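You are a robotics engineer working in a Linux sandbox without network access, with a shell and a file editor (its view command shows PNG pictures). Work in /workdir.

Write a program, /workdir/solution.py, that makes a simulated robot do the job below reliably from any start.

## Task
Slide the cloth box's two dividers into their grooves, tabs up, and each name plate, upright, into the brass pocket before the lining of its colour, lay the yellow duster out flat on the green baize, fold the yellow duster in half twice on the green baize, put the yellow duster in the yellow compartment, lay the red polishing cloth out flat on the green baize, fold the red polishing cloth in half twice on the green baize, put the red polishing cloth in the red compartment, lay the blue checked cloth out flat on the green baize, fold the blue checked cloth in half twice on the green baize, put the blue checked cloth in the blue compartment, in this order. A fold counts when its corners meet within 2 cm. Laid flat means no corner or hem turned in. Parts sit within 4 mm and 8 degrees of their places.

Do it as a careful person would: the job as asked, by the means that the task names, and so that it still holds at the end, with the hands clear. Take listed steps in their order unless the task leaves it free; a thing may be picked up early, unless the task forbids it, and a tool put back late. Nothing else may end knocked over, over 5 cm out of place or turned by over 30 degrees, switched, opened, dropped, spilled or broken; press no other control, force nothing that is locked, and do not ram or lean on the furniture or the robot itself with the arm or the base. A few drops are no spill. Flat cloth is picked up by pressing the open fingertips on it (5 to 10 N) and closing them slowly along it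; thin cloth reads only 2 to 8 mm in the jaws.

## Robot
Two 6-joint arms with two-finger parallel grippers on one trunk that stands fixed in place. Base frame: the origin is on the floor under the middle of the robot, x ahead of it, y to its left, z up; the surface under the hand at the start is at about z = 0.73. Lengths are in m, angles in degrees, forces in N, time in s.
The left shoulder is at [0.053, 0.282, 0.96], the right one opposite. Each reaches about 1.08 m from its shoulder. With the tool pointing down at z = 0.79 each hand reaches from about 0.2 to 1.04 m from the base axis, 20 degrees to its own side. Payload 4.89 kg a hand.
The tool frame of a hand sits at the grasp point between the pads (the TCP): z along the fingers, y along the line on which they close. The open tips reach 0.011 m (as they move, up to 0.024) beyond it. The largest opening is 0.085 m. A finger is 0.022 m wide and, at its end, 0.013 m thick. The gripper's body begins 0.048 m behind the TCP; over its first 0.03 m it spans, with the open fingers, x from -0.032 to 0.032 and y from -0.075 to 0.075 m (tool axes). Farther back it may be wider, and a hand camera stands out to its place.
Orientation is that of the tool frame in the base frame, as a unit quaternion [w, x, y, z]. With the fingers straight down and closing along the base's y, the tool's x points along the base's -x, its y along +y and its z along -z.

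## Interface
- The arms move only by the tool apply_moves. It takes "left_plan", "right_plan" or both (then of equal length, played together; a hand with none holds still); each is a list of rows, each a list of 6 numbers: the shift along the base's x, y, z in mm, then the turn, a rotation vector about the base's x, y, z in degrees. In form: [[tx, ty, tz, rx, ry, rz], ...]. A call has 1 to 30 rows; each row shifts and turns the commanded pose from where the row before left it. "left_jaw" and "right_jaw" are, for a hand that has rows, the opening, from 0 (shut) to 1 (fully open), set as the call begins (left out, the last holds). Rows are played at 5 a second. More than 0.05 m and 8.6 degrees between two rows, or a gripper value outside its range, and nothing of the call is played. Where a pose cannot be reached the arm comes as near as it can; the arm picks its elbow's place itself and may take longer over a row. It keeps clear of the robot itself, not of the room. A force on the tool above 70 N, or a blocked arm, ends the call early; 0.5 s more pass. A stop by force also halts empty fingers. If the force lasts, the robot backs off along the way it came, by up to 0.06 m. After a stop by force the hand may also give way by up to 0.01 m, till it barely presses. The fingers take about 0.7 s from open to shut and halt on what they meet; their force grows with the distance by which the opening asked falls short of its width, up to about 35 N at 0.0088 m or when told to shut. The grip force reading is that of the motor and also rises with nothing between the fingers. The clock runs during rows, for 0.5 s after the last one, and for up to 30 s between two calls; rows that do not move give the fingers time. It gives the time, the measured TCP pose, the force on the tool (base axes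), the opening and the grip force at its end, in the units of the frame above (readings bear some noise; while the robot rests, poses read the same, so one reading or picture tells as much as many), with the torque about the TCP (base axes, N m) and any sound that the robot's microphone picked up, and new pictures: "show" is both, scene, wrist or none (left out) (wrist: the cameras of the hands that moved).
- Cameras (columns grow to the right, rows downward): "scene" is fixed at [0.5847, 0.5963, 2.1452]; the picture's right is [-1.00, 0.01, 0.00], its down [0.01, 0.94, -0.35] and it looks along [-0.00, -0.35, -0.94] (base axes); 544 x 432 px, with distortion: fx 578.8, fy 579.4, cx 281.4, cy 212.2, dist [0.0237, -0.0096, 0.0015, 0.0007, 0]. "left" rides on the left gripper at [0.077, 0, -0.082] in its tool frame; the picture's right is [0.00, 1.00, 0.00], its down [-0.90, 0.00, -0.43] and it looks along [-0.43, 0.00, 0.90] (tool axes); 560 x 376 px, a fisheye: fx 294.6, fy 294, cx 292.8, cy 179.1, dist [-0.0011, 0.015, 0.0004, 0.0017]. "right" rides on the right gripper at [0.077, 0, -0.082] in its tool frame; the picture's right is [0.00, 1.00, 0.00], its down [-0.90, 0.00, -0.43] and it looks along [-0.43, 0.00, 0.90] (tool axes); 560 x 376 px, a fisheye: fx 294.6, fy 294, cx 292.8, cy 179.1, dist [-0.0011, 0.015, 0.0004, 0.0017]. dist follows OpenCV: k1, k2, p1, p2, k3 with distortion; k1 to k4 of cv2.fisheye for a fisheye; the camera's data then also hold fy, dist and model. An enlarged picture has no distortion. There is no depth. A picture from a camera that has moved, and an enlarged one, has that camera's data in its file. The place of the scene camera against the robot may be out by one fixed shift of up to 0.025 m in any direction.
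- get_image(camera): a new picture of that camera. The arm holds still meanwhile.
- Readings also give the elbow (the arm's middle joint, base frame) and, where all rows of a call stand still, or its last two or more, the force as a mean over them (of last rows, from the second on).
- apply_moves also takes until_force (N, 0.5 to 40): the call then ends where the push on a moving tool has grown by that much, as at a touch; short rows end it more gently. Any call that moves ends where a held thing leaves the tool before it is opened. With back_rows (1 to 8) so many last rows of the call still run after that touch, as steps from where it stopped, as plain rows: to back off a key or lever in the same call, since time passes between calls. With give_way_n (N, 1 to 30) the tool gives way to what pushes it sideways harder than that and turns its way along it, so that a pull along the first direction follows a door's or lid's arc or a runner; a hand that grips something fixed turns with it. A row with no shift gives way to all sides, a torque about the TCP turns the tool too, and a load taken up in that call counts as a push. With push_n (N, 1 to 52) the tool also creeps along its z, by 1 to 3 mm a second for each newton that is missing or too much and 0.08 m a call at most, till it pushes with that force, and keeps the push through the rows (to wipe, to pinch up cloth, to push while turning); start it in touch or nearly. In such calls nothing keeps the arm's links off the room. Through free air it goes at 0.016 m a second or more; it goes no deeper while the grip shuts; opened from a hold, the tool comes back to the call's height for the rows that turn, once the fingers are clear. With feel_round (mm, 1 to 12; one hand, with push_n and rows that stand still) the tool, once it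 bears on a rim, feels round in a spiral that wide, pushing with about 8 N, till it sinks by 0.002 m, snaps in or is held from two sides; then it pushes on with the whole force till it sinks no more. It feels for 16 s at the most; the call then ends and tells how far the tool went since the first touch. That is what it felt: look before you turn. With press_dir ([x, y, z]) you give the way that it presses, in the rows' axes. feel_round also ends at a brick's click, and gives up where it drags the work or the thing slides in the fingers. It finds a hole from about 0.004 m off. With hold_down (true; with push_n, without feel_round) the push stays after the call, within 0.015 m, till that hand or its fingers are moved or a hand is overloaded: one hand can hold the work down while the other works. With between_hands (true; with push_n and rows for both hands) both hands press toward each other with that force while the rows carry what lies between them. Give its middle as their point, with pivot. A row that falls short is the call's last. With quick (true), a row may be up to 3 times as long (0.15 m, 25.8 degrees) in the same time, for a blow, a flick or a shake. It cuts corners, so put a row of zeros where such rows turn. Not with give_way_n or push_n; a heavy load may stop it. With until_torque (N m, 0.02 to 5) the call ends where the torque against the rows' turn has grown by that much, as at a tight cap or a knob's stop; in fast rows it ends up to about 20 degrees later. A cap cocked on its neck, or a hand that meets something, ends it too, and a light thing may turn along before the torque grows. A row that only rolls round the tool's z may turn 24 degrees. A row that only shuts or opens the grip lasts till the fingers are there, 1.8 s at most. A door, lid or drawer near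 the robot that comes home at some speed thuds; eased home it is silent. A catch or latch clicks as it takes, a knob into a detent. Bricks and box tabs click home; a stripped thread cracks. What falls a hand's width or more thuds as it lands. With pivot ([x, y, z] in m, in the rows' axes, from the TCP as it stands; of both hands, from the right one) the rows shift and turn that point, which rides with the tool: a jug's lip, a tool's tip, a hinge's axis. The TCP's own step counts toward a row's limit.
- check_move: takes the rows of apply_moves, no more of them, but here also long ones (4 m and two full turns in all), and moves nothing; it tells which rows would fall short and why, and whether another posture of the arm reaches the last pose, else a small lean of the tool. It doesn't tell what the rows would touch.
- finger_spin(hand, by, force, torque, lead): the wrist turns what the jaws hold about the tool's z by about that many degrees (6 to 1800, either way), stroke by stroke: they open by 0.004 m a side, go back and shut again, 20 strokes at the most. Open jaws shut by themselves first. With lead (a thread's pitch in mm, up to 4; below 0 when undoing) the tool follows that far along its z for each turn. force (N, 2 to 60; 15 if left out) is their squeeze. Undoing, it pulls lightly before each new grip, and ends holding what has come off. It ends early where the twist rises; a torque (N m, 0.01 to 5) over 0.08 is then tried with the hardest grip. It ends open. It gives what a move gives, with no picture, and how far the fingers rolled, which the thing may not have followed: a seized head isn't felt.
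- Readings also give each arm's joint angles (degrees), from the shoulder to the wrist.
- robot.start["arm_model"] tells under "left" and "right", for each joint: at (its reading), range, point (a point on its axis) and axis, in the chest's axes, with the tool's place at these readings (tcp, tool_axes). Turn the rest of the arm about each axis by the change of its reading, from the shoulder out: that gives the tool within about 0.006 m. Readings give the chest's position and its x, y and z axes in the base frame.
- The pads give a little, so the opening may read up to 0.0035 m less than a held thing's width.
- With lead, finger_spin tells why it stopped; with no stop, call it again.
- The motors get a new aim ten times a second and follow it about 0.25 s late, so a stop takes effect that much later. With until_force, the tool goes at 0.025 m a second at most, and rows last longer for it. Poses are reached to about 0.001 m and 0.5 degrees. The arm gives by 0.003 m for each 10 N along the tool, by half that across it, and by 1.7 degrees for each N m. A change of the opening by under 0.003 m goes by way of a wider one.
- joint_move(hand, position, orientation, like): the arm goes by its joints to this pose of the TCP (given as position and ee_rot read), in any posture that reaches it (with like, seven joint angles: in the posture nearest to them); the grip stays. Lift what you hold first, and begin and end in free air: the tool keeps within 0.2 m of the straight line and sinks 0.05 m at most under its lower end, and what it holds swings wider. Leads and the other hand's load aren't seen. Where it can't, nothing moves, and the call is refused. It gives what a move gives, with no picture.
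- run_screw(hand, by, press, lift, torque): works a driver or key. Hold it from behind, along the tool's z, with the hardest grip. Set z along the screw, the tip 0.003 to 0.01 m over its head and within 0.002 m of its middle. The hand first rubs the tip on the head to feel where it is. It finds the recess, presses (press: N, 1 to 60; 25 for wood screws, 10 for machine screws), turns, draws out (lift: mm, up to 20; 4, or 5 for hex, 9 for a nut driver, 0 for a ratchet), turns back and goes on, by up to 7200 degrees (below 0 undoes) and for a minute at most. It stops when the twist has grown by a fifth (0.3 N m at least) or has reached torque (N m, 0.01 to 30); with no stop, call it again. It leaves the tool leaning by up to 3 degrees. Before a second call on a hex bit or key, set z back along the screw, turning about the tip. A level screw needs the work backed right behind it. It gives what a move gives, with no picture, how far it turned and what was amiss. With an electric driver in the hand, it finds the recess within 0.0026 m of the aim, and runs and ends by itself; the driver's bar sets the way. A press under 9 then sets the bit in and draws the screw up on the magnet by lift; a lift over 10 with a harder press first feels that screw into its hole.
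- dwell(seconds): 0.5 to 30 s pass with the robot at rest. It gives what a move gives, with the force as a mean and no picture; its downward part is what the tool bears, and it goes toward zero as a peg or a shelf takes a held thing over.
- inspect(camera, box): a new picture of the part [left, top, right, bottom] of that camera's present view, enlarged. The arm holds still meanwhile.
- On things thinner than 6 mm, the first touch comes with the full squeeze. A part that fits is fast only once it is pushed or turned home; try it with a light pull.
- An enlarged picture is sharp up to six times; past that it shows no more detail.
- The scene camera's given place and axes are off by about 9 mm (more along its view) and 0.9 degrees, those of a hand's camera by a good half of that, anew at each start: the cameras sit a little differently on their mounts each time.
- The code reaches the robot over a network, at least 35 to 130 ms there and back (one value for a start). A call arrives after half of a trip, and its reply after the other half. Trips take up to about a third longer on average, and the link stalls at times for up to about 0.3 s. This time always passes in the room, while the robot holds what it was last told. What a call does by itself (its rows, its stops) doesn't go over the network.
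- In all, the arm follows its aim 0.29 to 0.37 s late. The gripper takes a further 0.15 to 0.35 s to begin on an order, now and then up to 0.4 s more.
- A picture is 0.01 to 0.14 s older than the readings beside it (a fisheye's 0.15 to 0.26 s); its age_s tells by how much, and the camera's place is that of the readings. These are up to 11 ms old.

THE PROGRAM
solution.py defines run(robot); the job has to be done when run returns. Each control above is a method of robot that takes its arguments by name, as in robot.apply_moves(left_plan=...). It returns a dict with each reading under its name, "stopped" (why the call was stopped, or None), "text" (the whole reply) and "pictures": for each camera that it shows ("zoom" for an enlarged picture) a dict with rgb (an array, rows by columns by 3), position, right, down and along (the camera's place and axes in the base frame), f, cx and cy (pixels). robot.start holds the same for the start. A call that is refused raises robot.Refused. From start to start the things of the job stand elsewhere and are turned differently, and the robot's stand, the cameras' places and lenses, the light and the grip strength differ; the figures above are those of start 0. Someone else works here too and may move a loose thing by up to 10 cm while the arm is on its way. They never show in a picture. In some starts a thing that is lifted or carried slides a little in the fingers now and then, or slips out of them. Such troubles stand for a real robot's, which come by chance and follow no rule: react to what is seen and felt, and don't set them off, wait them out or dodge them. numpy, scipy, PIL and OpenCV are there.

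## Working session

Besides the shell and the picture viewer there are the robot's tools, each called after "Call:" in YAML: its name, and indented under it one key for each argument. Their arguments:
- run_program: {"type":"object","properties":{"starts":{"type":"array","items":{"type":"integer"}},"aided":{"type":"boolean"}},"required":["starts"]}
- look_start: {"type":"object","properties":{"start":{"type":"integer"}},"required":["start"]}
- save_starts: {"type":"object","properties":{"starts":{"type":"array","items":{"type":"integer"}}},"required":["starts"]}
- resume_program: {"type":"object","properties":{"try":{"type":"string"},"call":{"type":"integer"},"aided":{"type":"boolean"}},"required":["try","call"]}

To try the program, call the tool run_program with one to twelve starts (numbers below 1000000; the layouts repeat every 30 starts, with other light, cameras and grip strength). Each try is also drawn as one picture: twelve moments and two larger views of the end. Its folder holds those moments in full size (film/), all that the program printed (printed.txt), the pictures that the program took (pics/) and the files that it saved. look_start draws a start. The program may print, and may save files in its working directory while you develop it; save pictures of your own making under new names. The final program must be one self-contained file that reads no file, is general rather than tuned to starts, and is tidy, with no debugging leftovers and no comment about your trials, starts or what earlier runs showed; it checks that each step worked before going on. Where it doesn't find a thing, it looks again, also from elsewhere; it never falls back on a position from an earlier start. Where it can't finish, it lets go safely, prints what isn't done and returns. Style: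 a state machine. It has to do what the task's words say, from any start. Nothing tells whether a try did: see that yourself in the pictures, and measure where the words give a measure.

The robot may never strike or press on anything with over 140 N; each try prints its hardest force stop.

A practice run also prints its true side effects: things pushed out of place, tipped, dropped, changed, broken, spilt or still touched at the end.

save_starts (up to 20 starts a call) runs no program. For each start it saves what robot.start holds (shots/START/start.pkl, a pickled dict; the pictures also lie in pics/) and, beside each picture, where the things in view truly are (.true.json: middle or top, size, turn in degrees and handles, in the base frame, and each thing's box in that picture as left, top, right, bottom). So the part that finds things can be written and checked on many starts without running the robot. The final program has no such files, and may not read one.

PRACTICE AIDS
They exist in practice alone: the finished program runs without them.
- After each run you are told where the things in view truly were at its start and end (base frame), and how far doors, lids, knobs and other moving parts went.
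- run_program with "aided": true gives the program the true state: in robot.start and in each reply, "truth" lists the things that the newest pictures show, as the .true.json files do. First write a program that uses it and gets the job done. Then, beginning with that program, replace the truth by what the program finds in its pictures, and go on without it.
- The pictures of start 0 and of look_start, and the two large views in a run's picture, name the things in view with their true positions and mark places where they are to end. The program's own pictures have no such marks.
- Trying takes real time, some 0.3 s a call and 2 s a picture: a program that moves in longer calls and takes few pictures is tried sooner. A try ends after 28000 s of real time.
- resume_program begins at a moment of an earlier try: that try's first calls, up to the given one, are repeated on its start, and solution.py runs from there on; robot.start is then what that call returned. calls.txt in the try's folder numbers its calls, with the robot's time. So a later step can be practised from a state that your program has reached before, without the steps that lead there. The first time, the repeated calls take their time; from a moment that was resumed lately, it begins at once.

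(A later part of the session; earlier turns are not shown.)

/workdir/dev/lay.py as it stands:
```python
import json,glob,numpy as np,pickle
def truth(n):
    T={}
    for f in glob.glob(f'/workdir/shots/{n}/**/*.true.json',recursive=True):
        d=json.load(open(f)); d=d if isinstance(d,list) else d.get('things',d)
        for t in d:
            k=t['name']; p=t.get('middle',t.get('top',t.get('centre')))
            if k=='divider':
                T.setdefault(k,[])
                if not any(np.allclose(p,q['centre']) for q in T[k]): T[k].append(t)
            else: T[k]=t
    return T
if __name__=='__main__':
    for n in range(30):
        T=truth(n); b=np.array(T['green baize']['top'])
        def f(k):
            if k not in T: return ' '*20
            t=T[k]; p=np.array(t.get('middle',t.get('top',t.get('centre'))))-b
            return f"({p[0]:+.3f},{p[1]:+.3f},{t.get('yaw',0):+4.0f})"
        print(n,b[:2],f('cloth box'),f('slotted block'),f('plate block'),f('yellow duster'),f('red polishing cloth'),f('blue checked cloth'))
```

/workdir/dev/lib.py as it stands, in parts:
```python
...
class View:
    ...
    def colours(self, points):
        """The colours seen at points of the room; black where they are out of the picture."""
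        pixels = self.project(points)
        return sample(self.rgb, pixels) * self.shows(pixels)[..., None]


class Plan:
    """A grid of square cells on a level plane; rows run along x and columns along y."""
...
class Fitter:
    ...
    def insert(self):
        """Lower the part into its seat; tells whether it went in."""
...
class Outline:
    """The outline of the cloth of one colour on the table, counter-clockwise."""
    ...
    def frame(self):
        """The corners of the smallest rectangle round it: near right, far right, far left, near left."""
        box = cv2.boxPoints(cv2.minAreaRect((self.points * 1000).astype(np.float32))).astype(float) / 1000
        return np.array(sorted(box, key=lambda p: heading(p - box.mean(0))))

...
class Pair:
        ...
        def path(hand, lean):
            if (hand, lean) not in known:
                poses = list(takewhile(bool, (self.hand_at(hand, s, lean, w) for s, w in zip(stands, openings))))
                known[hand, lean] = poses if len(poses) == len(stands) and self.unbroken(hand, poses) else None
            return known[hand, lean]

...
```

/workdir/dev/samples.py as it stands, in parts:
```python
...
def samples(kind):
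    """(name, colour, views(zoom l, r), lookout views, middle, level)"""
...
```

```bash
cd /workdir; cat src/e_outline.py src/f_pair.py
```

```text
# ---------------------------------------------------------------- a cloth's outline

Corner = namedtuple("Corner", "tip legs angle blunt")


class Outline:
    """The outline of the cloth of one colour on the table, counter-clockwise."""

    def __init__(self, views, colour, plan, allowed=None):
        seen = np.array([view.sees(plan.points) for view in views])
        colours = np.array([view.colours(plan.points) for view in views])
        cloth = np.array([morph(coloured(c, colour), cv2.MORPH_CLOSE, 7 if colour == "blue" else 3) for c in colours])
        mask = np.all(cloth | ~seen, axis=0) & seen.any(axis=0)
        if allowed is not None:
            mask &= allowed
        self.plan = plan
        self.mask = biggest_patch(morph(mask, cv2.MORPH_OPEN, 3))
        self.picture = (colours * seen[..., None]).sum(0) / np.maximum(seen.sum(0), 1)[..., None]  #DBG
        contours, _ = cv2.findContours(self.mask.astype(np.uint8), cv2.RETR_EXTERNAL, cv2.CHAIN_APPROX_NONE)
        if not contours:
            raise Trouble(f"nothing {colour} was seen where it was looked for")
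        self.points = plan.place(contours[0][:, 0])
        x, y = self.points.T
        area = np.sum(x * np.roll(y, -1) - y * np.roll(x, -1)) / 2
        self.points, self.area = self.points[::1 if area > 0 else -1], abs(area)
        self.mask = plan.region(self.points)
        rows, columns = np.nonzero(self.mask)
        self.middle = plan.place([columns.mean(), rows.mean()])
        unseen = ~seen.any(axis=0)
        unseen[[0, -1]] = unseen[:, [0, -1]] = True
        self.cut_off = np.sum(morph(unseen, cv2.MORPH_DILATE, 5) & self.mask) * plan.cell > 0.03
        self.corners = self.find_corners() if self.area > 0.002 else []

    def covers(self, points):
        return sample(self.mask.astype(np.float32), self.plan.pixel(points)) > 0.5

    def gap(self, point):
        return np.linalg.norm(self.points - point, axis=1).min()

    def leg(self, index, sense):
        """The straight stretch that leaves the outline's point: a point of it, its way and its length."""
        run = np.roll(self.points, -index, axis=0)
        run = np.vstack([run[:1], run[:0:-1]]) if sense < 0 else run
        first = int(0.008 / self.plan.cell)
        last = first + 4
        while last < len(run) // 2:
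            chord = run[last] - run[first]
            if np.abs((run[first:last] - run[first]) @ across(unit(chord))).max() > 0.002 + 0.02 * np.linalg.norm(chord):
                break
            last += 2
        part = run[first:min(last - 3, first + int(0.07 / self.plan.cell))]
        way = np.linalg.svd(part - part.mean(0))[2][0]
        return part.mean(0), way * np.sign(way @ (run[last] - run[0])), np.linalg.norm(run[last - 2] - run[0])

    def find_corners(self):
        """The outline's convex bends, each with the two straight legs that meet in it."""
        arm = int(0.02 / self.plan.cell)
        before = self.points - np.roll(self.points, arm, axis=0)
        after = np.roll(self.points, -arm, axis=0) - self.points
        bend = np.degrees(np.arctan2(before[:, 0] * after[:, 1] - before[:, 1] * after[:, 0], np.sum(before * after, 1)))
        corners = []
        while bend.max() > 40:
            index = int(np.argmax(bend))
            bend[np.arange(index - arm, index + arm + 1) % len(bend)] = 0
            (p, u, a), (q, v, b) = self.leg(index, 1), self.leg(index, -1)
            angle = np.degrees(np.arccos(np.clip(u @ v, -1, 1)))
            tip = p + u * ((q - p) @ across(v)) / (u @ across(v)) if 50 < angle < 130 else self.points[index]
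            corners.append(Corner(tip, ((u, a), (v, b)), angle, self.gap(tip)))
        return corners

    def frame(self):
        """The corners of the smallest rectangle round it: near right, far right, far left, near left."""
        box = cv2.boxPoints(cv2.minAreaRect((self.points * 1000).astype(np.float32))).astype(float) / 1000
        return np.array(sorted(box, key=lambda p: heading(p - box.mean(0))))

    def corner_near(self, point, within=0.035):
        near = [corner for corner in self.corners if np.linalg.norm(corner.tip - point) < within]
        return min(near, key=lambda corner: np.linalg.norm(corner.tip - point), default=None)

    def quadrilateral(self):
        """Its four outermost points, in the order of frame."""
        frame = self.frame()
        return np.array([self.points[np.argmax(self.points @ unit(p - frame.mean(0)))] for p in frame])

    def ends(self):
        """The middles of its two short sides, if it is oblong."""
        a, b, c, _ = frame = self.frame()
        return self.edge_middles(unit(max(b - a, c - b, key=np.linalg.norm)), frame.mean(0))

    def edge_middles(self, way, middle):
        """Where a line through middle enters and leaves it, moved sideways to the middle of those edges."""
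        found = []
        for out in (-way, way):
            along, aside = (self.points - middle) @ out, (self.points - middle) @ across(way)
            depth = np.median(along[(along > 0) & (np.abs(aside) < 0.02)])
            band = aside[(along > depth - 0.045) & (along < depth - 0.02)]
            found.append(middle + out * depth + across(way) * (np.percentile(band, 15) + np.percentile(band, 85)) / 2)
        return found

    def straying(self, polygon):
        """How far the outline gets from a polygon."""
        contour = (polygon * 1000).astype(np.float32)
        return max(abs(cv2.pointPolygonTest(contour, tuple(p), True)) for p in self.points[::3] * 1000) / 1000
# ---------------------------------------------------------------- both hands on a cloth

LEANS = sorted(product(range(-30, 50, 10), repeat=2), key=lambda leans: leans[0] ** 2 + leans[1] ** 2)
LOOSE = 0.018
PINCH = 0.044


class Stand(namedtuple("Stand", "x y height angle span tilt", defaults=[0.0])):
    """A place of the two hands side by side, their fingers closing across the line between them.

    x, y is the middle between the fingertips, height their height over the table, angle the
    heading from the right to the left, and tilt how far the fingers point to the pair's front.
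    """

    @staticmethod
    def on(left, right, height=0.0):
        return Stand(*(left + right)[:2] / 2, height, 90 + wrap(heading(left - right) - 90),
                     np.linalg.norm((left - right)[:2]))

    @property
    def middle(self):
        return np.array([self.x, self.y])

    @property
    def front(self):
        return toward(self.angle - 90)

    def point(self, hand):
        return self.middle + toward(self.angle) * SIDE[hand] * self.span / 2

    def moved(self, by=(0.0, 0.0), **changes):
        return self._replace(x=self.x + by[0], y=self.y + by[1], **changes)

    def toward(self, other, share):
        return Stand(*(np.array(self) + share * (np.array(other) - self)))


class Pair:
    """The two hands working together on the table."""

    def __init__(self, body, table):
        self.body, self.table = body, table
        self.leans = None

    def present(self):
        left, right = (self.body.pose(hand)([0, 0, tip_reach(0)]) for hand in HANDS)
        return Stand.on(left, right, (left[2] + right[2]) / 2 - self.table.level)

    def hand_at(self, hand, stand, lean, opening):
        """A hand's pose at a stand, leaning so far outward; off the table it tilts as need be."""
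        inward = stand.angle - (180 if hand == "left" else 0)
        point = at(stand.point(hand), self.table.level + stand.height)
        for more in (0,) if stand.height < 0.002 else (0, 12, -12, 24, -24, 36, -36):
            r = turn(at(-toward(stand.angle), 0) * (stand.tilt + more)) @ pointing(inward, lean, inward)
            pose = tips_at(point, r, opening)
            if self.body.reaches(hand, pose) and (stand.height > 0.1 or self.body.room(pose, opening) > 0.004):
                return pose
        return None

    def unbroken(self, hand, poses):
        """Whether the wrist can go from each of these poses to the next without turning the long way round."""
        return np.all(np.abs(np.diff([self.body.arms[hand].yaw(pose) for pose in poses])) < 150)

    def plan(self, stands, openings, leans=None):
        """The least leans with which both hands can take these stands, and their poses there; or None."""
        known = {}

        def path(hand, lean):
            if (hand, lean) not in known:
                poses = list(takewhile(bool, (self.hand_at(hand, s, lean, w) for s, w in zip(stands, openings))))
                known[hand, lean] = poses if len(poses) == len(stands) and self.unbroken(hand, poses) else None
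            return known[hand, lean]

        for left, right in ([leans] if leans else []) + LEANS:
            if path("left", left) and path("right", right):
                paths = {"left": path("left", left), "right": path("right", right)}
                if all(self.body.clearance(dict(zip(HANDS, poses))) > 0.003 for poses in zip(*paths.values())):
                    return (left, right), paths
        return None

    def route(self, stands, opening=0.0, start=None, leans=None):
        """The leans and paths that take the hands from start through these stands, or None."""
        marks = []
        for last, stand in zip([start or self.present(), *stands], stands):
            count = int(abs(stand.angle - last.angle) // 30) + 1
            marks += [last.toward(stand, (k + 1) / count) for k in range(count)]
        planned = self.plan(marks, [opening] * len(marks), leans)
        if planned:
            return planned
        paths = {hand: [] for hand in HANDS}
        for mark in marks:
            planned = self.plan([mark], [opening], leans if mark.height < 0.07 else None)
            if planned is None:
                return None
            for hand in HANDS:
                paths[hand] += planned[1][hand]
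        return (planned[0], paths) if all(self.unbroken(hand, paths[hand]) for hand in HANDS) else None

    def prepare(self, stand, onward):
        """Choose leans for a pinch at a stand; tells whether the hands can get there and go on from it."""
        planned = abs(stand.angle - 90) < 125 and self.plan([stand, stand], [PINCH, 0])
        route = planned and self.route([stand.moved(height=0.09), stand, *onward], leans=planned[0])
        if route and self.body.passable(route[1]):
            self.leans = planned[0]
            return True
        return False

    def move(self, stands, opening=0.0, brisk=False, **how):
        """Go through stands, keeping the present leans where that can be done."""
        route = self.route(stands, opening, leans=self.leans)
        if route is None:
            raise Trouble("the two hands cannot go that way together")
        self.leans, paths = route
        (self.body.hurry if brisk else self.body.travel)(paths, **how)

    def to_lookout(self):
        """Bring the empty hands over the baize, each camera over its half."""
        here, there = self.present(), Stand(*self.table.middle, 0.27, 90, 0.19)
        wide = {hand: WIDEST for hand in HANDS}
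        route = here.span < 0.4 and self.route([here.moved(height=max(here.height, 0.11)), there])
        if route and self.body.passable(route[1]):
            self.body.hurry(route[1], jaws=wide, rest=2)
        else:
            self.table.send({hand: path[0] for hand, path in self.plan([there], [0])[1].items()}, jaws=wide, rest=2)
        self.leans = None

    def pinch(self, stand, inward=None):
        """Pinch at a stand. Given the way into the cloth, the inner fingers pin it and the outer ones scoop."""
        leans = self.leans
        self.move([stand.moved(height=0.09)], PINCH, brisk=True, jaws={hand: PINCH for hand in HANDS}, rest=1)
        self.leans = leans
        self.move([stand.moved(height=0.02), stand.moved(height=0.0005)], PINCH, step=0.025)
        if inward is None:
            self.body.pinch(HANDS)
        else:
            self.body.press(HANDS)
            self.body.sweep({hand: -inward for hand in HANDS}, PINCH, 0)
        if not all(self.body.loaded(hand) for hand in HANDS):
            raise Trouble("the cloth was not caught by both hands")

    def stretch(self):
        """Draw the hands apart until the cloth is taut; gives the span at which it is barely so."""
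        if self.body.shift({hand: [0, 0.1 * SIDE[hand], 0] for hand in HANDS}, step=0.005, until_force=2):
            raise Trouble("the cloth did not come taut between the hands")
        return self.present().span - 0.006

    def let_go(self, stand, way):
        """Ease the fingers open, and draw them off so that what they held falls that way."""
        self.body.stay(HANDS, 1, jaw=LOOSE)
        offs = [stand.moved(way * far, height=stand.height + 0.025) for far in (0.03, 0.02, 0.01, 0.0)]
        self.move([next((off for off in offs if self.plan([off], [LOOSE])), offs[-1])], LOOSE, step=0.013)

    def iron(self, stand, way):
        """Pin the cloth with the rear fingers just behind a stand, and stroke the front ones out over its hem."""
        start = stand.moved(-0.014 * way, tilt=0.0)
        self.move([start.moved(height=0.035)], jaws={hand: 0 for hand in HANDS}, rest=1)
        self.move([start.moved(height=0.0005)], step=0.015)
        self.body.press(HANDS)
        self.body.sweep({hand: way for hand in HANDS}, 0, 0.034)
        self.body.shift({hand: 0.04 * UP for hand in HANDS})


# ---------------------------------------------------------------- one hand on a cloth

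BITE = 0.032


class Single:
    """One hand working on the table, its fingers closing along a given way."""

    def __init__(self, body, table, hand, way, quarter):
        """quarter is the hand's yaw counted from the way: 90 or -90."""
        self.body, self.table, self.hand = body, table, hand
        self.way, self.quarter = way, quarter

    def tips(self, point, height, lean=0.0, opening=0.0):
        """The pose with the fingertips over a point, pointing along the way by lean; None if it cannot be taken."""
        for roll in (0, 10, -10, 20, -20, 30, -30):
            r = turn(at(self.way, 0) * roll) @ pointing(heading(self.way) + self.quarter, lean, heading(self.way))
            pose = tips_at(at(point, self.table.level + height), r, opening)
            if self.body.reaches(self.hand, pose) and self.body.room(pose, opening) > 0.003:
                return pose
        return None

    def awkwardness(self, poses):
        """How far the poses lean and turn the wrist; infinite if they cannot be taken one after the other."""
        if not all(poses):
            return np.inf
        arm = self.body.arms[self.hand]
        yaws = np.array([arm.yaw(pose) - arm.heading(pose) for pose in poses])
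        if np.any(np.abs(np.diff(yaws)) > 170):
            return np.inf
        return np.mean([abs(pose.r[2, 0]) for pose in poses]) * 200 + np.abs(yaws).max() / 10

    def over_edge(self, edge):
        """The poses that bring the open fingers down on an edge that the way leads into."""
        return [self.tips(edge + self.way * (BITE - PINCH / 2), height, 3, PINCH) for height in (0.1, 0.025, 0.001)]

    def scoop(self, edge):
        """Pin the cloth with the inner finger, and scoop all layers of its edge up against it with the outer one."""
        body, hand = self.body, self.hand
        above, *down = self.over_edge(edge)
        self.table.bring(hand, above, PINCH, rest=1)
        body.travel({hand: down}, step=0.025)
        body.press([hand])
        body.sweep({hand: -self.way}, PINCH, 0)
        if not body.loaded(hand):
            raise Trouble("the cloth's edge was not caught")

    def let_go(self, way):
        self.body.stay([self.hand], 1, jaw=0.022)
        self.body.shift({self.hand: at(way * 0.033, 0.022)}, step=0.013)

    def stroke(self, point):
        """Pin the cloth at a point with one finger, and stroke along the way with the other."""
        body, hand = self.body, self.hand
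        above, down = (self.tips(point, height) for height in (0.035, 0.001))
        if above and down:
            body.travel({hand: [above]}, jaws={hand: 0}, rest=1)
            body.travel({hand: [down]}, step=0.015)
            body.press([hand])
            body.sweep({hand: self.way}, 0, 0.048)
            body.shift({hand: 0.04 * UP})
```

```bash
cd /workdir; cat src/g_cloth.py exp/cm.py exp/e17.py exp/e19.py exp/common.py
```

```text
# ---------------------------------------------------------------- a cloth

SIDE_LENGTH = 0.272
HEM_INSET = 0.008
END_INSET = 0.016
HEM_BEYOND_TIPS = 0.031

Hold = namedtuple("Hold", "kind a b inward")


def squareness(corner):
    """How much a bend of the outline looks like one of the cloth's own corners, from 0 to 1."""
    shortest = min(length for _, length in corner.legs)
    return float(np.exp(-((corner.angle - 92) / 20) ** 2 - (corner.blunt / 0.015) ** 2) * min(1, shortest / 0.05))


def on_hem(kind, a, b, inward):
    """The hold of a hem by its two ends."""
    way = unit(b - a)
    inward = across(way) * np.sign(across(way) @ inward)
    return Hold(kind, a + END_INSET * way + HEM_INSET * inward, b - END_INSET * way + HEM_INSET * inward, inward)


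def holds(outline, rng):
    """Ways to take hold of a cloth that is not yet flat, each with how promising it is."""
    for p, q in combinations(outline.corners, 2):
        way, length = unit(q.tip - p.tip), np.linalg.norm(q.tip - p.tip)
        (u, _), (p_in, _) = sorted(p.legs, key=lambda leg: -leg[0] @ way)
        (v, _), (q_in, _) = sorted(q.legs, key=lambda leg: leg[0] @ way)
        straight = min(u @ way, -v @ way) > np.cos(np.radians(18)) and p_in @ q_in > 0
        score = min(squareness(p), squareness(q)) * np.exp(-((length - SIDE_LENGTH + 0.004) / 0.018) ** 2)
        if straight and score > 0.15:
            hold = on_hem("hem", p.tip, q.tip, p_in + q_in)
            yield 3 + score + 0.3 * hold.inward[0] + rng.uniform(0, 0.15), hold
    for p, q in sides(outline.quadrilateral()) if outline.area > 0.045 else ():
        ends = [outline.corner_near(point, 0.02) for point in (p, q)]
        score = sum(squareness(end) for end in ends if end) / 2 + rng.uniform(0, 0.3)
        if 0.21 < np.linalg.norm(q - p) < 0.3:
            yield 1.3 + score, on_hem("side", p, q, outline.middle - p)
    for corner in outline.corners:
        for (u, run), (v, other) in (corner.legs, corner.legs[::-1]):
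            if run > 0.12 and squareness(corner) > 0.1:
                score = squareness(corner) * rng.uniform(0.3, 0.6) + 6 * min(run, 0.22) + 4 * min(other, 0.15) - 0.6
                yield score, on_hem("leg", corner.tip, corner.tip + u * min(run, rng.uniform(0.2, 0.25)), v)
    for angle in rng.uniform(0, 180, 6):
        reach = outline.points @ toward(angle)
        a, b = (p + 0.018 * unit(outline.middle - p) for p in outline.points[[np.argmin(reach), np.argmax(reach)]])
        yield 0.65 + np.linalg.norm(a - b), Hold("span", a, b, None)


class Cloth:
    """One cloth, and the moves that lay it out and fold it."""

    def __init__(self, colour, body, table):
        self.colour, self.body, self.table = colour, body, table
        self.pair = Pair(body, table)
        self.rng = np.random.default_rng(0)
        self.tried = []
        self.missed = False

    def outline(self, views, low, high, height=0.002):
        plan = Plan(low, high, self.table.level + height, 0.001)
        return Outline(views, self.colour, plan, self.table.free(plan))

    def look(self, height=0.002):
        """The cloth's outline on the baize, from both hands."""
        self.pair.to_lookout()
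        middle = self.table.middle
        return self.outline([self.body.look(hand) for hand in HANDS], middle - (0.2, 0.25), middle + (0.2, 0.25), height)

    def ends(self, outline):
        """Places to pinch a heap at, as (point, way into it); those farthest from its middle tend to come first."""
        picks = {int(np.argmax(outline.points @ toward(angle))) for angle in range(0, 360, 20)}
        ends = sorted(outline.points[list(picks)],
                      key=lambda p: -np.linalg.norm(p - outline.middle) * self.rng.uniform(0.85, 1.15))
        return [(p + 0.022 * unit(outline.middle - p), unit(outline.middle - p)) for p in ends] + [
            (outline.middle, toward(angle)) for angle in (0, 90)]

    def catch(self, outline):
        """Pinch a heap by an end with one hand; gives the hand."""
        body, table = self.body, self.table
        for point, inward in self.ends(outline):
            options = []
            for hand, quarter in product(HANDS, (90, -90)):
                single = Single(body, table, hand, inward, quarter)
                poses = [single.tips(point, height, 2, PINCH) for height in (0.1, 0.018, 0.0)]
                options.append((single.awkwardness(poses) - 60 * SIDE[hand] * (point[1] - table.middle[1] / 2), hand, poses))
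            cost, hand, poses = min(options, key=lambda option: option[0])
            if cost == np.inf:
                continue
            dbg_outline("heap", outline, [point])  #DBG
            table.bring(hand, poses[0], PINCH, onward=[Pose(table.at(0, -0.18 * SIDE[hand]))])
            body.travel({hand: poses[1:2]}, step=0.03)
            body.shift({hand: -0.025 * UP}, step=0.005, until_force=4)
            body.press([hand])
            body.sweep({hand: -inward}, PINCH, 0)
            body.shift({hand: 0.06 * UP})
            if not body.loaded(hand):
                raise Trouble("the heap was not caught")
            return hand
        raise Trouble("there is no room to take hold of the heap")

    def trail(self, hand):
        """Let the cloth hang from one hand, and trail it across the baize."""
        body, table, side = self.body, self.table, SIDE[hand]
        here = body.pose(hand)
        marks = [table.at(-0.02, 0.19 * side, 0.39), table.at(-0.02, 0.17 * side, 0.3),
                 table.at(-0.02, -0.08 * side, 0.07), table.at(-0.02, -0.15 * side, 0.04)]
        path = [body.stance(hand, at(here.p, table.level + 0.39), body.arms[hand].yaw(here))]
        body.travel({hand: path + [body.stance(hand, mark) for mark in marks]})
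        body.stay([hand], 1, jaw=0.02)
        body.shift({hand: [0, -0.03 * side, 0]})
        body.shift({hand: 0.08 * UP})

    def hanging(self, stand):
        slack = max(stand.span - 0.02, 0.09)
        return [stand.moved(height=0.06, span=slack), stand.moved(height=0.2, span=slack),
                Stand(self.table.middle[0] - 0.11, self.table.middle[1], 0.29, 90, slack)]

    def spread(self, outline):
        """Make one attempt to lay the cloth flat, by the most promising hold that the hands can take."""
        def promise(entry):
            score, hold = entry
            return score - (0.8 if outline.area < 0.06 else 0.1) * self.tried[-3:].count(hold.kind) ** 2 / 2

        for _, hold in sorted(holds(outline, self.rng), key=promise, reverse=True) if outline.area > 0.016 else ():
            for stand in sorted((Stand.on(hold.a, hold.b), Stand.on(hold.b, hold.a)), key=lambda s: abs(s.angle - 90)):
                if self.missed and hold.inward is not None:
                    stand = stand._replace(tilt=3 * np.sign(hold.inward @ stand.front))
                if self.pair.prepare(stand, self.hanging(stand)):
                    dbg_outline(self.colour, outline, [hold.a, hold.b], hold.kind)  #DBG
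                    dbg("hold", hold.kind, np.array(stand), self.missed)  #DBG
                    self.tried.append(hold.kind)
                    return self.lay(hold, stand)
        self.tried.append("heap")
        return self.trail(self.catch(outline))

    def lay(self, hold, stand):
        """Pinch at a stand, let the cloth hang taut between the hands, and trail it down on the baize."""
        pair, (x, y) = self.pair, self.table.middle
        scooping, self.missed = self.missed, True
        pair.pinch(stand, hold.inward if scooping else None)
        *lift, hang = self.hanging(stand)
        pair.move(lift, step=0.05)
        self.missed = False
        pair.leans = None
        pair.move([hang], step=0.05)
        span = pair.stretch()
        dbg("taut", stand.span, span)  #DBG
        whole_hem = hold.kind in ("hem", "side", "leg") and 0.21 < span < 0.26
        end = Stand(x + (0.106 if whole_hem else 0.09), y, 0.01, 90, span)
        while not pair.plan([end, end.moved((0.03, 0), height=0.035)], [LOOSE] * 2, pair.leans) and end.x > x:
            end = end.moved((-0.004, 0))
        back = self.table.near - 0.02 if whole_hem else x - 0.155
        pair.move([end._replace(x=back, height=0.28), end._replace(x=back, height=0.235),
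                   end.moved((-0.065, 0), height=0.04), end], step=0.04)
        pair.let_go(end, toward(0))
        if whole_hem:
            pair.iron(end, toward(0))

    def fold_once(self, corners, first):
        """Take a hem by its ends, and turn it over onto the opposite one."""
        pair = self.pair
        near_right, far_right, far_left, near_left = corners
        hems = [(far_left, far_right), (near_left, near_right)][::first]
        for hem, opposite in (hems, hems[::-1]):
            hold = on_hem("hem", *hem, opposite[0] - hem[0])
            goal = on_hem("hem", *opposite, -hold.inward)
            stand, way = Stand.on(hold.a, hold.b), -goal.inward
            end = Stand.on(goal.a, goal.b).moved(-way * (HEM_BEYOND_TIPS - HEM_INSET), height=0.01, span=stand.span)
            arc = [stand.toward(end, share).moved(height=height)
                   for share, height in ((0.2, 0.04), (0.47, 0.085), (0.72, 0.07), (0.93, 0.025))] + [end]
            if pair.prepare(stand, arc):
                dbg("fold one", way, np.array(stand), np.array(end), pair.leans)  #DBG
                pair.pinch(stand)
                pair.move(arc, step=0.025, rest=1)
                pair.let_go(end, way)
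                spy("released1")  #DBG
                return pair.iron(end, way)
        raise Trouble("the first fold is out of the hands' reach")

    def fold_twice(self, strip, lean):
        """Take one end of the strip by its middle, and turn it over onto the other end."""
        ends = strip.ends()
        options = []
        for (near, far), hand, quarter, more in product((ends, ends[::-1]), HANDS, (90, -90), (0, 15, 35)):
            single = Single(self.body, self.table, hand, unit(far - near), quarter)
            start, end = near + single.way * BITE, far - single.way * BITE
            tip = min(lean + more, 0)
            arc = [single.tips(start + share * (end - start), height, tip * part) for share, height, part in (
                (0.07, 0.03, 0), (0.26, 0.07, 0), (0.5, 0.085, 0.5), (0.79, 0.06, 1), (0.96, 0.02, 1), (1, 0.006, 1))]
            cost = single.awkwardness(single.over_edge(near) + arc) + more - 3 * SIDE[hand] * single.way[1]
            options.append((cost, single, near, end, arc, tip))
        cost, single, near, end, arc, tip = min(options, key=lambda option: option[0])
        if cost == np.inf:
            raise Trouble("the second fold is out of the hands' reach")
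        dbg("fold two", single.hand, single.way, single.quarter, tip, cost)  #DBG
        single.scoop(near)
        self.body.travel({single.hand: arc}, step=0.025, rest=1)
        spy("held2", single.hand)  #DBG
        single.let_go(single.way)
        spy("released2", single.hand)  #DBG
        single.stroke(end - 0.018 * single.way)
        return single, end
def truth_of(colour):
    for t in _S.get('truth') or []:
        if t['name'].startswith(colour) and ('cloth' in t['name'] or 'duster' in t['name']): return t
def corners_of(colour):
    t=truth_of(colour); return None if t is None else np.array(t['corners'])
def true_obstacles(body,table):
    from lay import truth
    T=truth(start_number()%30); c=np.array(T['yellow compartment']['top']); box=Pose.flat(c[0],c[1],table.level,T['cloth box']['yaw'])
    B=lambda P,x,y,hx,hy,h:(P*Pose([x,y,0]),np.array([hx,hy,h]))
    O=body.obstacles
    O['box']=[B(box,0,0,0.269,0.0955,0.05)]+[B(box,x,-0.1,0.0435,0.0095,0.026) for x in (-0.176,0,0.176)]+[B(box,x,-0.0965,0.035,0.008,0.07) for x in (-0.176,0,0.176)]
    for k in ('slotted block','plate block'):
        if k in T:
            t=T[k]; O[k]=[B(Pose.flat(*t['centre'][:2],table.level,t['yaw']),0,0,t['size'][0]/2,t['size'][1]/2,0.07)]
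    return box,T
def find(cloth):
    body,table,colour=cloth.body,cloth.table,cloth.colour
    h='right' if colour=='blue' else 'left'
    c=table.at(*{'yellow':(-0.04,0.36),'red':(0.23,0.36),'blue':(0,-0.28)}[colour]); views=[]
    for k,d in enumerate((0.07,-0.07)):
        table.send({OTHER[h]:None,h:body.viewpoint(h,c,0.36,0,14).shifted([0,d,0])},rest=2,jaws={h:WIDEST}); views.append(body.look(h))
    plan=Plan(c[:2]-0.18,c[:2]+0.18,table.level+0.008,0.001)
    ok=table.free(plan)
    if colour=='yellow': ok&=plan.points[...,0]<table.middle[0]+0.13
    return Outline(views,colour,plan,ok)
def state(o,colour,name):
    q=o.quadrilateral(); sd=np.array([np.linalg.norm(a-b) for a,b in sides(q)]); cs=[o.corner_near(p,0.02) for p in q]; C=corners_of(colour)
    dbg(name,colour,'area',round(o.area,4),'sides',sd,'stray',round(o.straying(q),4),[c and (round(c.angle),round(c.blunt*1000)) for c in cs],None if C is None else C.tolist())
    return q,sd,cs
def flat(o,colour):
    q,sd,cs=state(o,colour,'state')
    return sd.min()>0.258 and o.straying(q)<0.012 and o.area>0.0705
def recover(cloth):
    body,table,pair=cloth.body,cloth.table,cloth.pair
    held=[h for h in HANDS if 0.0006<body.opening(h)<0.012 and body.pose(h).p[2]>table.level+0.08]
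    free=[h for h in HANDS if h not in held[:1]]
    body.stay(free,1,jaw=0.03); body.shift({h:0.07*UP for h in free})
    if held:
        table.send({free[0]:None}); cloth.trail(held[0])
def fetch(cloth):
    for n in range(4):
        try: cloth.trail(cloth.catch(find(cloth))); return
        except Trouble as e: dbg('trouble',e); recover(cloth)
def flatten(cloth,tries=12,o=None):
    colour=cloth.colour; cloth.tried=[]
    for n in range(tries):
        try:
            o=o or cloth.look()
            if flat(o,colour):
                dbg_outline(colour,o,[],'flat'); dbg('FLAT after',n,cloth.tried); return o
            cloth.spread(o)
        except Trouble as e:
            dbg('trouble',e)
            try: recover(cloth)
            except Trouble as e: dbg('trouble in recovery',e)
        o=None
    raise Trouble('not flat')
def zoom_view(body,h,pts):
    pose=body.pose(h); v=View(h,body.robot.start['pictures'][h]); p0=Pose(body.robot.start[h+'_position'],pointing()); v.pose=pose*(p0.inverse()*v.given)
    px=v.project(pts); lo=np.clip(px.min(0)-8,0,[558,374]); hi=np.clip(px.max(0)+8,lo+2,[559,375])
    return body.look(h,[*lo,*hi])
def report(cloth,name,o=None):
    C=corners_of(cloth.colour); 
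    if C is None: dbg('RES',name,None); return
    d=[round(float(np.linalg.norm(a-b))*1000) for a,b in combinations(C,2)]
    dbg('RES',name,sorted(d),np.round((C-cloth.table.at(0,0))*1000).astype(int).tolist())
def snap(cloth,name):
    body,table=cloth.body,cloth.table; o=cloth.look(0.004); state(o,cloth.colour,name); report(cloth,name); C=corners_of(cloth.colour)
    f=o.frame(); vs=[zoom_view(body,h,np.array([at(p+0.012*unit(p-f.mean(0)),table.level) for p in f])) for h in HANDS]
    half=np.array([0.085,0.155 if name=='strip' else 0.085]); plan=Plan(f.mean(0)-half,f.mean(0)+half,table.level+0.004,0.0006); ims=[]
    for v in vs:
        im=np.ascontiguousarray(v.colours(plan.points))
        for c in C if C is not None else (): cv2.circle(im,tuple(int(x) for x in plan.pixel(c)),2,(255,0,255),-1)
        ims.append(im)
    n=ims[0].shape[1]//2
    dbg_image(name,(np.hstack([ims[1][:,:n],ims[0][:,n:]]) if name=='strip' else ims[int(f.mean(0)[1]<table.middle[1])])[::-1,::-1])
    return o
def run(robot):
    body,table=setup(robot); box,T=true_obstacles(body,table); S=start_number(); I=[0,1,2,3,4,5,6,7,8,9,19,26].index(S)
    cloth=Cloth(('yellow','red','blue')[I%3],body,table); cloth.rng=np.random.default_rng(S*3+500)
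    def watcher(name,h):
        v=body.look(h); report(cloth,name)
        if name=='held2': dbg_image(name,v.rgb[60:330,120:470])
    _S['spy']=watcher
    fetch(cloth); o=None
    for k in range(4):
        if body.readings['t']>400: break
        try:
            o=flatten(cloth,12,o)
            cloth.fold_once(o.quadrilateral(),(1,-1)[(I+k)%2]); o=snap(cloth,'strip')
            single,end=cloth.fold_twice(o,(-35,0)[(I//2+k)%2]); o=snap(cloth,'packet')
            above=single.tips(end,0.1); table.send({OTHER[single.hand]:None,single.hand:above})
            for s in (1,-1): single.stroke(end-0.018*single.way+0.04*s*across(single.way))
            o=snap(cloth,'packet3')
        except Trouble as e:
            dbg('FAILED',e); o=None; recover(cloth)
def run(robot):
    body,table=setup(robot); S=start_number()
    box,sb,pb=Box(body,table),SlottedBlock(body,table),PlateBlock(body,table)
    views=table.overview()
    for th in (box,sb,pb): th.spot(views)
    box.locate()
    D=[divider('divider 1'),divider('divider 2')]; P=[plate(c) for c in COLOURS]
    for k,part in enumerate(D+P):
        b,left=(sb,D[k:]) if k<2 else (pb,P[k-2:])
        try:
            b.stock(b.locate(),left); dbg_shot('block')
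            f=Fitter(body,table,box,part)
            f.take(b,[box.grooves[k]] if k<2 else [box.pockets[part.colour]])
            for n in range(3):
                if n or f.grasp.width>0.01:
                    f.gauge()
                    if not f.sits_well(): f.regrip(); f.gauge()
                f.approach()
                if f.insert():
                    h=f.press_home(); dbg('SEATED',part.name,n,h); box.parts[part]=f.grasp.seat; box.put(box.place); break
                dbg_image('blocked',body.look(f.hand).rgb)
                body.shift({f.hand:0.04*UP},step=0.01)
            else:
                dbg('FAILED to seat'); f.gauge(); f.stand_on_baize(); body.stay([f.hand],1,jaw=0.085); body.shift({f.hand:0.08*UP})
        except (Trouble,KeyError) as e:
            dbg('TROUBLE',part.name,e); dbg_image('trouble',body.look('scene').rgb)
            body.stay(HANDS,1,jaw=0.085); body.shift({h:0.05*UP for h in HANDS})
    for v in box.locate(): dbg_image('end',v.rgb)
    dbg('END',_S['T'])
import pickle, os
def setup(robot):
    if 'arm_model' not in robot.start or 'left_position' not in robot.start:
        st=pickle.load(open(f'/workdir/shots/{start_number()}/start.pkl','rb'))
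        r=robot.apply_moves(left_plan=[[0]*6])
        r['arm_model']=st['arm_model']; r['chest position']=st['chest position']; robot.start=r
    body=Body(robot); table=Table(body)
    f=f'/workdir/dev/cal/s{start_number()}.pkl'
    if os.path.exists(f):
        m,g,table.middle,table.level,table.near=pickle.load(open(f,'rb')); body.mounts.update(m); body.gains.update(g); body.wall=table.near+TABLE_DEPTH-0.01
    else:
        table.survey(); dbg_save(f,(body.mounts,body.gains,table.middle,table.level,table.near))
    return body,table
```

```bash
cd /workdir; cat exp/cl.py dev/dbg.py build.py dev/samples.py dev/ed.py sh.sh; ls runs | tail -40
```

```text
def truth_of(colour):
    for t in _S.get('truth') or []:
        if t['name'].startswith(colour) and ('cloth' in t['name'] or 'duster' in t['name']): return {k:v for k,v in t.items() if k not in ('name','box')}
def true_obstacles(body,table):
    from lay import truth
    T=truth(start_number()%30); c=np.array(T['yellow compartment']['top']); box=Pose.flat(c[0],c[1],table.level,T['cloth box']['yaw'])
    B=lambda P,x,y,hx,hy,h:(P*Pose([x,y,0]),np.array([hx,hy,h]))
    O=body.obstacles
    O['box']=[B(box,0,0,0.269,0.0955,0.05)]+[B(box,x,-0.1,0.0435,0.0095,0.026) for x in (-0.176,0,0.176)]+[B(box,x,-0.0965,0.035,0.008,0.07) for x in (-0.176,0,0.176)]
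    for k in ('slotted block','plate block'):
        if k in T:
            t=T[k]; O[k]=[B(Pose.flat(*t['centre'][:2],table.level,t['yaw']),0,0,t['size'][0]/2,t['size'][1]/2,0.07)]
    return box,T
def find(cloth):
    body,table,colour=cloth.body,cloth.table,cloth.colour
    h='right' if colour=='blue' else 'left'
    c=table.at(*{'yellow':(-0.04,0.36),'red':(0.23,0.36),'blue':(0,-0.28)}[colour]); views=[]
    for k,d in enumerate((0.07,-0.07)):
        table.send({OTHER[h]:None,h:body.viewpoint(h,c,0.36,0,14).shifted([0,d,0])},rest=2,jaws={h:WIDEST}); views.append(body.look(h))
    plan=Plan(c[:2]-0.18,c[:2]+0.18,table.level+0.008,0.001)
    ok=table.free(plan,views)
    if colour=='yellow': ok&=plan.points[...,0]<table.middle[0]+0.13
    return Outline(views,colour,plan,ok)
def state(o,colour,name):
    q=o.quadrilateral(); sd=np.array([np.linalg.norm(a-b) for a,b in sides(q)]); cs=[o.corner_near(p,0.02) for p in q]
    dbg(name,colour,'area',round(o.area,4),'sides',sd,'stray',round(o.straying(q),4),[c and (round(c.angle),round(c.blunt*1000)) for c in cs],truth_of(colour))
    return q,sd,cs
def flat(o,colour):
    q,sd,cs=state(o,colour,'state')
    return sd.min()>0.255 and o.straying(q)<0.013 and o.area>0.07
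def closeups(cloth,pts,name):
    body,table=cloth.body,cloth.table
    body.shift({h:0.03*UP for h in HANDS}); ims=[]
    for h in HANDS:
        v=body.look(h)
        p=min(pts,key=lambda p:np.linalg.norm(p-body.pose(h).p[:2])); c=v.project(at(p,table.level+0.004))
        z=body.look(h,[max(c[0]-75,0),max(c[1]-75,0),min(c[0]+75,559),min(c[1]+75,375)])
        plan=Plan(p-0.04,p+0.04,table.level+0.004,0.0004); im=np.ascontiguousarray(z.colours(plan.points))
        cv2.circle(im,tuple(int(x) for x in plan.pixel(p)),2,(255,0,255),-1); ims.append(im[::-1,::-1])
    dbg_image(name,np.vstack(ims))
def own2(body,name):
    ims=[body.look(h,[293-75,179-15,293+75,179+105]).rgb for h in HANDS]
    dbg_image(name,np.vstack([cv2.resize(i,(250,200),interpolation=cv2.INTER_AREA) for i in ims]))
def recover(cloth):
    body,table,pair=cloth.body,cloth.table,cloth.pair
    held=[h for h in HANDS if 0.0006<body.opening(h)<0.009]
    high=pair.present().height>0.05
    if len(held)==1 and high:
        h=held[0]; table.send({OTHER[h]:None}); cloth.trail(h)
    elif held and high:
        pair.move([Stand(*table.middle,0.04,90,0.2)]); body.stay(HANDS,1,jaw=0.04)
    else:
        body.stay(HANDS,1,jaw=0.03); body.shift({h:0.08*UP for h in HANDS})
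def flatten(cloth,tries=9):
    colour=cloth.colour
    for n in range(4):
        try: cloth.trail(cloth.catch(find(cloth))); break
        except Trouble as e: dbg('trouble',e)
    for n in range(tries):
        o=cloth.look()
        if flat(o,colour):
            dbg_outline(colour,o,[],'flat'); dbg('FLAT after',n); return o
        stand=None
        if o.area>0.021:
            for hold in holds(o,cloth.rng):
                stand=cloth.arrange(hold)
                if stand is not None: break
        try:
            if stand is None:
                dbg('hold one'); cloth.trail(cloth.catch(o))
            else:
                dbg_outline(colour,o,[hold.a,hold.b],hold.kind); dbg('hold',hold.kind,np.array(stand),'flip',None if hold.inward is None else bool(hold.inward@stand.front>0))
                cloth.lay(hold,stand)
        except Trouble as e:
            dbg('trouble',e); recover(cloth)
    raise Trouble('not flat')
def clear_away(cloth):
    """put the cloth out of the way (experiments only)"""
    body,table=cloth.body,cloth.table
    for k in range(4):
        try: h=cloth.catch(cloth.look()); break
        except Trouble as e: dbg('trouble',e)
    c=table.at(0.26,0.1*SIDE[h]-0.06)
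    body.travel({h:[body.stance(h,at(body.pose(h).p,table.level+0.33),body.arms[h].yaw(body.pose(h))),body.stance(h,at(c,table.level+0.33)),body.stance(h,at(c,table.level+0.11))]})
    body.stay([h],1,jaw=0.04); body.shift({h:0.08*UP})
def close(cloth,name):
    body,table=cloth.body,cloth.table; pair=cloth.pair
    body.shift({h:0.06*UP for h in HANDS}); pair.turns={h:0 for h in HANDS}; pair.leans=None
    body.hurry(pair.plan([Stand(*table.middle,0.13,90,0.2)],[WIDEST])[1],jaws={h:WIDEST for h in HANDS},rest=2); ims=[]
    plan=Plan(table.middle-(0.11,0.16),table.middle+(0.11,0.16),table.level+0.004,0.0006)
    a,b=[body.look(h).colours(plan.points) for h in HANDS]; n=a.shape[1]//2
    dbg_image(name,np.hstack([b[:,:n],a[:,n:]])[::-1,::-1])
BITE=0.032; GAP=0.012; W=BITE+GAP
def carry(cloth,box,edge,inward,bite,land):
    body,table=cloth.body,cloth.table; w=bite+0.012; point=edge+inward*(bite-w/2)
    comp=box*Pose([{'yellow':0,'red':-0.176,'blue':0.176}[cloth.colour],0,0]); way=comp.r[:2,1]; g=comp.p[:2]
    marks=[(-0.075,0.22),(-0.075,0.125),(-0.035,0.098),(0.015,0.045),(0.036,0.016)]
    best=None
    for h in HANDS:
        for off in (90,-90):
            try:
                r=turn(at(-across(inward),0)*4)@body.stance(h,at(point,table.level+0.02),heading(inward)+off).r
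                yaw=heading(-way)+off
                r2=body.stance(h,at(g+way*0.06,table.level+0.04),yaw).r
                path=[tips_at(at(g+way*a,table.level+z),r2,0) for a,z in marks]
                path=[p if body.reaches(h,p) else body.stance(h,p.p,yaw) for p in path]
            except Trouble: continue
            cost=3*np.linalg.norm(swing_and_twist(r)[0])+np.linalg.norm(swing_and_twist(r2)[0])+abs(body.arms[h].yaw(path[0])-body.arms[h].yaw(Pose(at(point,0.75),r)))/20+abs(wrap(yaw-body.outward(h,g)))/30
            if best is None or cost<best[0]: best=(cost,h,r,path)
    _,h,r,path=best; dbg('carry',h,swing_and_twist(path[-1].r))
    table.send({OTHER[h]:None}); table.send({h:tips_at(at(point,table.level+0.1),r,w)},jaws={h:w})
    body.travel({h:[tips_at(at(point,table.level+z),r,w) for z in (0.025,0.001)]},step=0.025); body.press([h]); body.sweep({h:-inward},w,0)
    point=edge+inward*bite
    body.travel({h:[tips_at(at(point+inward*a,table.level+z),r,0) for a,z in ((0.02,0.05),(0.07,0.13),(0.08,0.22))]},step=0.03); dbg('carry grip',body.opening(h))
    try: dbg_image('pk_hang',cv2.resize(zoom_at(body,OTHER[h],body.pose(h).p-0.09*UP,0.11).rgb,(420,300),interpolation=cv2.INTER_AREA))
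    except Exception as e: dbg('nozoom',e)
    body.travel({h:path[:1]},step=0.035,rest=1); body.travel({h:path[1:]},step=0.02)
    body.stay([h],1,jaw=0.018); body.shift({h:at(way*0.012,0.025)},step=0.012); body.shift({h:0.08*UP})
    table.send({h:body.viewpoint(h,comp.p,0.24,0,18)},jaws={h:WIDEST},rest=2)
    v=body.look(h); dbg('carried',truth_of(cloth.colour)); plan_image(v,table,'box',(),(0.11,0.11),comp.p)
def middle_of(o,u):
    mid=o.quadrilateral().mean(0); on=o.points[np.abs((o.points-mid)@across(u))<0.012]; d=(on-mid)@u
    return mid+u*np.median(d[d>0]),mid+u*np.median(d[d<0])
import os, pickle, sys, time, re
import numpy as np, cv2
np.set_printoptions(precision=4, suppress=True, linewidth=220)
_S = {"log": None, "n": 0, "t0": time.time(), "t": 0, "v": 0, "im": 0, "off": False}
def dbg(*a):
    if _S["off"]:
        if _S["off"] == "print": print(*a)
        return
    if _S["log"] is None: _S["log"] = open("log.txt", "a")
    print(f"[c{_S['n']} t{_S['t']:.0f} r{time.time()-_S['t0']:.0f}]", *a, file=_S["log"], flush=True)
def dbg_call(body, plans, jaws, options):
    r = body.readings; _S["n"] += 1; _S["t"] = r["t"]
    extra = [l[:170] for l in r["text"].split("\n") if not l.startswith(("left_", "right_", "t:", "chest", "left joints", "right joints", "stops so far"))]
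    o = ""
    for k, p in plans.items():
        h = k[:-5]
        o += f" {h[0].upper()}{len(p)} {np.array(r[h+'_position'])} F{r.get(h+'_mean force', r[h+'_contact_force'])} T{r[h+'_wrist_torque']} w{r[h+'_opening']*1000:.1f}"
    for h, g in (_S.pop("goal", None) or {}).items():
        o += f" err{h[0]}{np.round((np.array(r[h+'_position']) - g) * 1000, 1)}"
    dbg("  mv", o, options or "", extra or "")
def dbg_view(camera, picture, mount, grip=None):
    _S["n"] += 1; _S["v"] += 1
    os.makedirs("views", exist_ok=True)
    p = dict(picture); p["rgb"] = cv2.imencode(".png", p["rgb"])[1]
    pickle.dump((camera, p, mount, grip and (grip[0].p, grip[0].r, grip[1])), open(f"views/{_S['n']:04d}.pkl", "wb"))
    dbg("  look", camera)
def load_view(f):
    camera, p, mount, *g = pickle.load(open(f, "rb")); p["rgb"] = cv2.imdecode(p["rgb"], 1)
    load_view.grip = g[0] if g else None
    return camera, p, mount
def dbg_image(name, rgb):
    if _S["off"]:
        _S["last"] = rgb; return
    os.makedirs("dbg", exist_ok=True); _S["im"] += 1
    cv2.imwrite(f"dbg/{_S['n']:04d}_{_S['im']:03d}_{name}.jpg", np.ascontiguousarray(np.clip(rgb, 0, 255).astype(np.uint8)[..., ::-1]), [cv2.IMWRITE_JPEG_QUALITY, 92])
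def start_number():
    m = re.search(r"start(\d+)", os.getcwd()); return int(m.group(1)) if m else -1
def dbg_save(name, obj):
    pickle.dump(obj, open(name, "wb"))

def get_view(L, f):
    c, p, m = load_view(f); g = load_view.grip
    if len(m) == 6:
        m = np.r_[m, pickle.load(open("/workdir/dev/cal/gains.pkl", "rb"))[int(re.search(r"start(\d+)", f).group(1)), c]]
    return L.View(c, p, m[:6], m[6:], g and (L.Pose(g[0], g[1]), g[2]))
def dbg_outline(name, outline, marks=(), text=""):
    im = np.ascontiguousarray(outline.picture).astype(np.uint8); P = outline.plan
    px = lambda p: tuple(int(round(v)) for v in P.pixel(p))
    for c in getattr(outline, "corners", []):
        for u, L in c.legs: cv2.line(im, px(c.tip), px(c.tip + u * L), (255, 255, 255), 1)
    for m in marks: cv2.circle(im, px(m), 7, (255, 0, 255), 2)
    im = np.ascontiguousarray(im[::-1, ::-1])
    cv2.putText(im, f"{text} {outline.area:.4f}", (4, im.shape[0] - 6), 0, 0.6, (0, 0, 0), 3)
    cv2.putText(im, f"{text} {outline.area:.4f}", (4, im.shape[0] - 6), 0, 0.6, (255, 255, 255), 1)
    dbg_image(name, im)
def dbg_goal(body, paths):
    _S["goal"] = {h: p[-1].p for h, p in paths.items()}
def spy(name, hand="left"):
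    if _S.get("spy"): _S["spy"](name, hand)
def dbg_fit(views, edges, place, finds):
    _S["fit"] = (views, edges, place, finds)
def fit_picture(k=0, scale=1):
    views, edges, place, finds = _S["fit"]; v = views[k]
    im = cv2.resize(v.rgb.astype(np.uint8), None, fx=scale, fy=scale, interpolation=cv2.INTER_CUBIC); P = lambda p: np.round(((p + 0.5) * scale - 0.5) * 16).astype(np.int32)
    for i in set(finds[k][:, 0].astype(int)) | {i for i, e in enumerate(edges) if e.hull is None}:
        cv2.polylines(im, [P(v.project(place(np.linspace(edges[i].a, edges[i].b, 10))))], False, (0, 255, 255), 1, cv2.LINE_AA, 4)
    for r in finds[k]: cv2.circle(im, tuple(int(x) for x in P(r[2:4])), 16, (255, 0, 255), -1, cv2.LINE_AA, 4)
    return im
def dbg_shot(name, k=0):
    im = fit_picture(k); s = 560 / im.shape[1]
    dbg_image(name, cv2.resize(im, None, fx=s, fy=s, interpolation=cv2.INTER_AREA))
def note_truth(reply):
    for t in reply.get("truth") or []:
        _S.setdefault("T", {}).setdefault(t["name"], [])
    for name in {t["name"] for t in reply.get("truth") or []}:
        _S["T"][name] = [t for t in reply["truth"] if t["name"] == name]
def off_truth(name, place):
    T = _S.get("T", {}); p = place.p
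    if "divider" in name: name = "divider"
    if name == "cloth box":
        if name not in T: return None
        t = T[name][0]; p = place([0, -0.007, 0.025])
    else:
        if not T.get(name): return None
        t = min(T[name], key=lambda t: np.linalg.norm(np.array(t["centre"]) - p)); p = place([0, 0, t["size"][2] / 2])
    per = 360 if name == "cloth box" else 180
    return "off", np.round((p - t["centre"]) * 1000, 1).tolist(), round((place.yaw - t["yaw"] + (90 if name in ("divider", "slotted block") else 0) + per / 2) % per - per / 2, 1), t.get("tilt")
#!/usr/bin/env python3
"""build.py [experiment.py ...] : development build;  build.py final : the clean file"""
import sys,glob,re
args=sys.argv[1:]
parts=[open(f).read().rstrip('\n')+'\n' for f in sorted(glob.glob('/workdir/src/*.py'))]
src='\n\n'.join(parts)
hook="import sys; sys.path.insert(0, '/workdir/dev'); from dbg import *; from dbg import _S\n"
open('/workdir/dev/lib.py','w').write(hook+src)
if args==['final']:
    src=''.join(l for l in src.splitlines(True) if not l.rstrip().endswith('#DBG'))
    assert 'dbg' not in src.lower()
else:
    src=hook+src+''.join('\n\n'+open(a).read() for a in (['/workdir/exp/common.py']+args if args else []))
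open('/workdir/solution.py','w').write(src)
compile(src,'solution.py','exec')
import sys; sys.path.insert(0,'/workdir/dev')
from dbg import *; from dbg import _S; import lib as L, cv2, glob, re, pickle, os
from lay import truth
_S['off']=True
def samples(kind):
    """(name, colour, views(zoom l, r), lookout views, middle, level)"""
    out=[]
    for f in sorted(glob.glob(f'/workdir/runs/022_start*/dbg/*_{kind}.jpg')):
        d=os.path.dirname(os.path.dirname(f)); n=int(os.path.basename(f)[:4]); s=int(re.search(r'start(\d+)',d).group(1))
        colour=('yellow','red','blue')[[0,1,2,3,4,5,6,7,8,9,19,26].index(s)%3]
        vs=[get_view(L,f'{d}/views/{k:04d}.pkl') for k in range(n-3,n+1)]
        out.append((f'{s}_{n}',colour,vs[2:],vs[:2],np.array(truth(s)['green baize']['top'][:2]),0.7302))
    return out
def sub(f,a,b):
    f='/workdir/src/'+[x for x in __import__('os').listdir('/workdir/src') if x.startswith(f) and x.endswith('.py')][0]
    s=open(f).read(); assert s.count(a)==1,(f,a,s.count(a)); open(f,'w').write(s.replace(a,b))
def cut(f,a,b,new):
    f='/workdir/src/'+[x for x in __import__('os').listdir('/workdir/src') if x.startswith(f) and x.endswith('.py')][0]
    s=open(f).read(); assert s.count(a)==1,(f,a,s.count(a)); i=s.index(a); j=s.index(b,i+1) if b else len(s); open(f,'w').write(s[:i]+new+s[j:])
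#!/bin/bash
# sh.sh cols scale globs...  -> v/a.png
c=$1; s=$2; shift; shift
python3 /workdir/mo.py /workdir/v/a.png $c $s "$@"
023_start0
023_start1
023_start19
023_start2
023_start26
023_start3
023_start4
023_start5
023_start6
023_start7
023_start8
023_start9
024_start0
024_start26
024_start3
024_start4
024_start7
024_start9
025_start0
025_start16
025_start19
025_start2
025_start26
025_start28
025_start3
025_start4
025_start7
025_start9
026_start0
026_start12
026_start16
026_start19
026_start2
026_start21
026_start26
026_start28
026_start3
026_start4
026_start7
026_start9
```

```bash
cd /workdir; cat > dev/t_ridge.py <<'EOF'
import sys; sys.path.insert(0,'/workdir/dev')
from samples import *
kind=sys.argv[1]; tiles=[]
for name,colour,zs,ls,mid,level in samples(kind)[:int(sys.argv[2])]:
    o=L.Outline(ls,colour,L.Plan(mid-(0.2,0.25),mid+(0.2,0.25),level+0.004,0.001)); f=o.frame(); c=f.mean(0)
    v=zs[int(c[1]<mid[1])]
    plan=L.Plan(c-0.09,c+0.09,level+0.004,0.0008); im=v.colours(plan.points)
    g=cv2.GaussianBlur(np.log(im.max(-1)+5),(0,0),0.6)
    if colour=='blue': g=cv2.morphologyEx(g,cv2.MORPH_OPEN,np.ones((7,7),np.uint8))
    r=cv2.morphologyEx(g,cv2.MORPH_BLACKHAT,cv2.getStructuringElement(cv2.MORPH_ELLIPSE,(5,5)))
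    t=np.ascontiguousarray(np.vstack([im[::-1,::-1],np.dstack([np.clip(r*1500,0,255)]*3)[::-1,::-1]])).astype(np.uint8)
    cv2.putText(t,name,(3,12),0,0.4,(255,255,255),1); tiles.append(t)
while len(tiles)%7: tiles.append(0*tiles[0])
cv2.imwrite('/workdir/v/a.png',np.vstack([np.hstack(tiles[i:i+7]) for i in range(0,len(tiles),7)])[...,::-1])
EOF
python3 build.py >/dev/null; python3 dev/t_ridge.py packet 21
```

```text
(no output)
```

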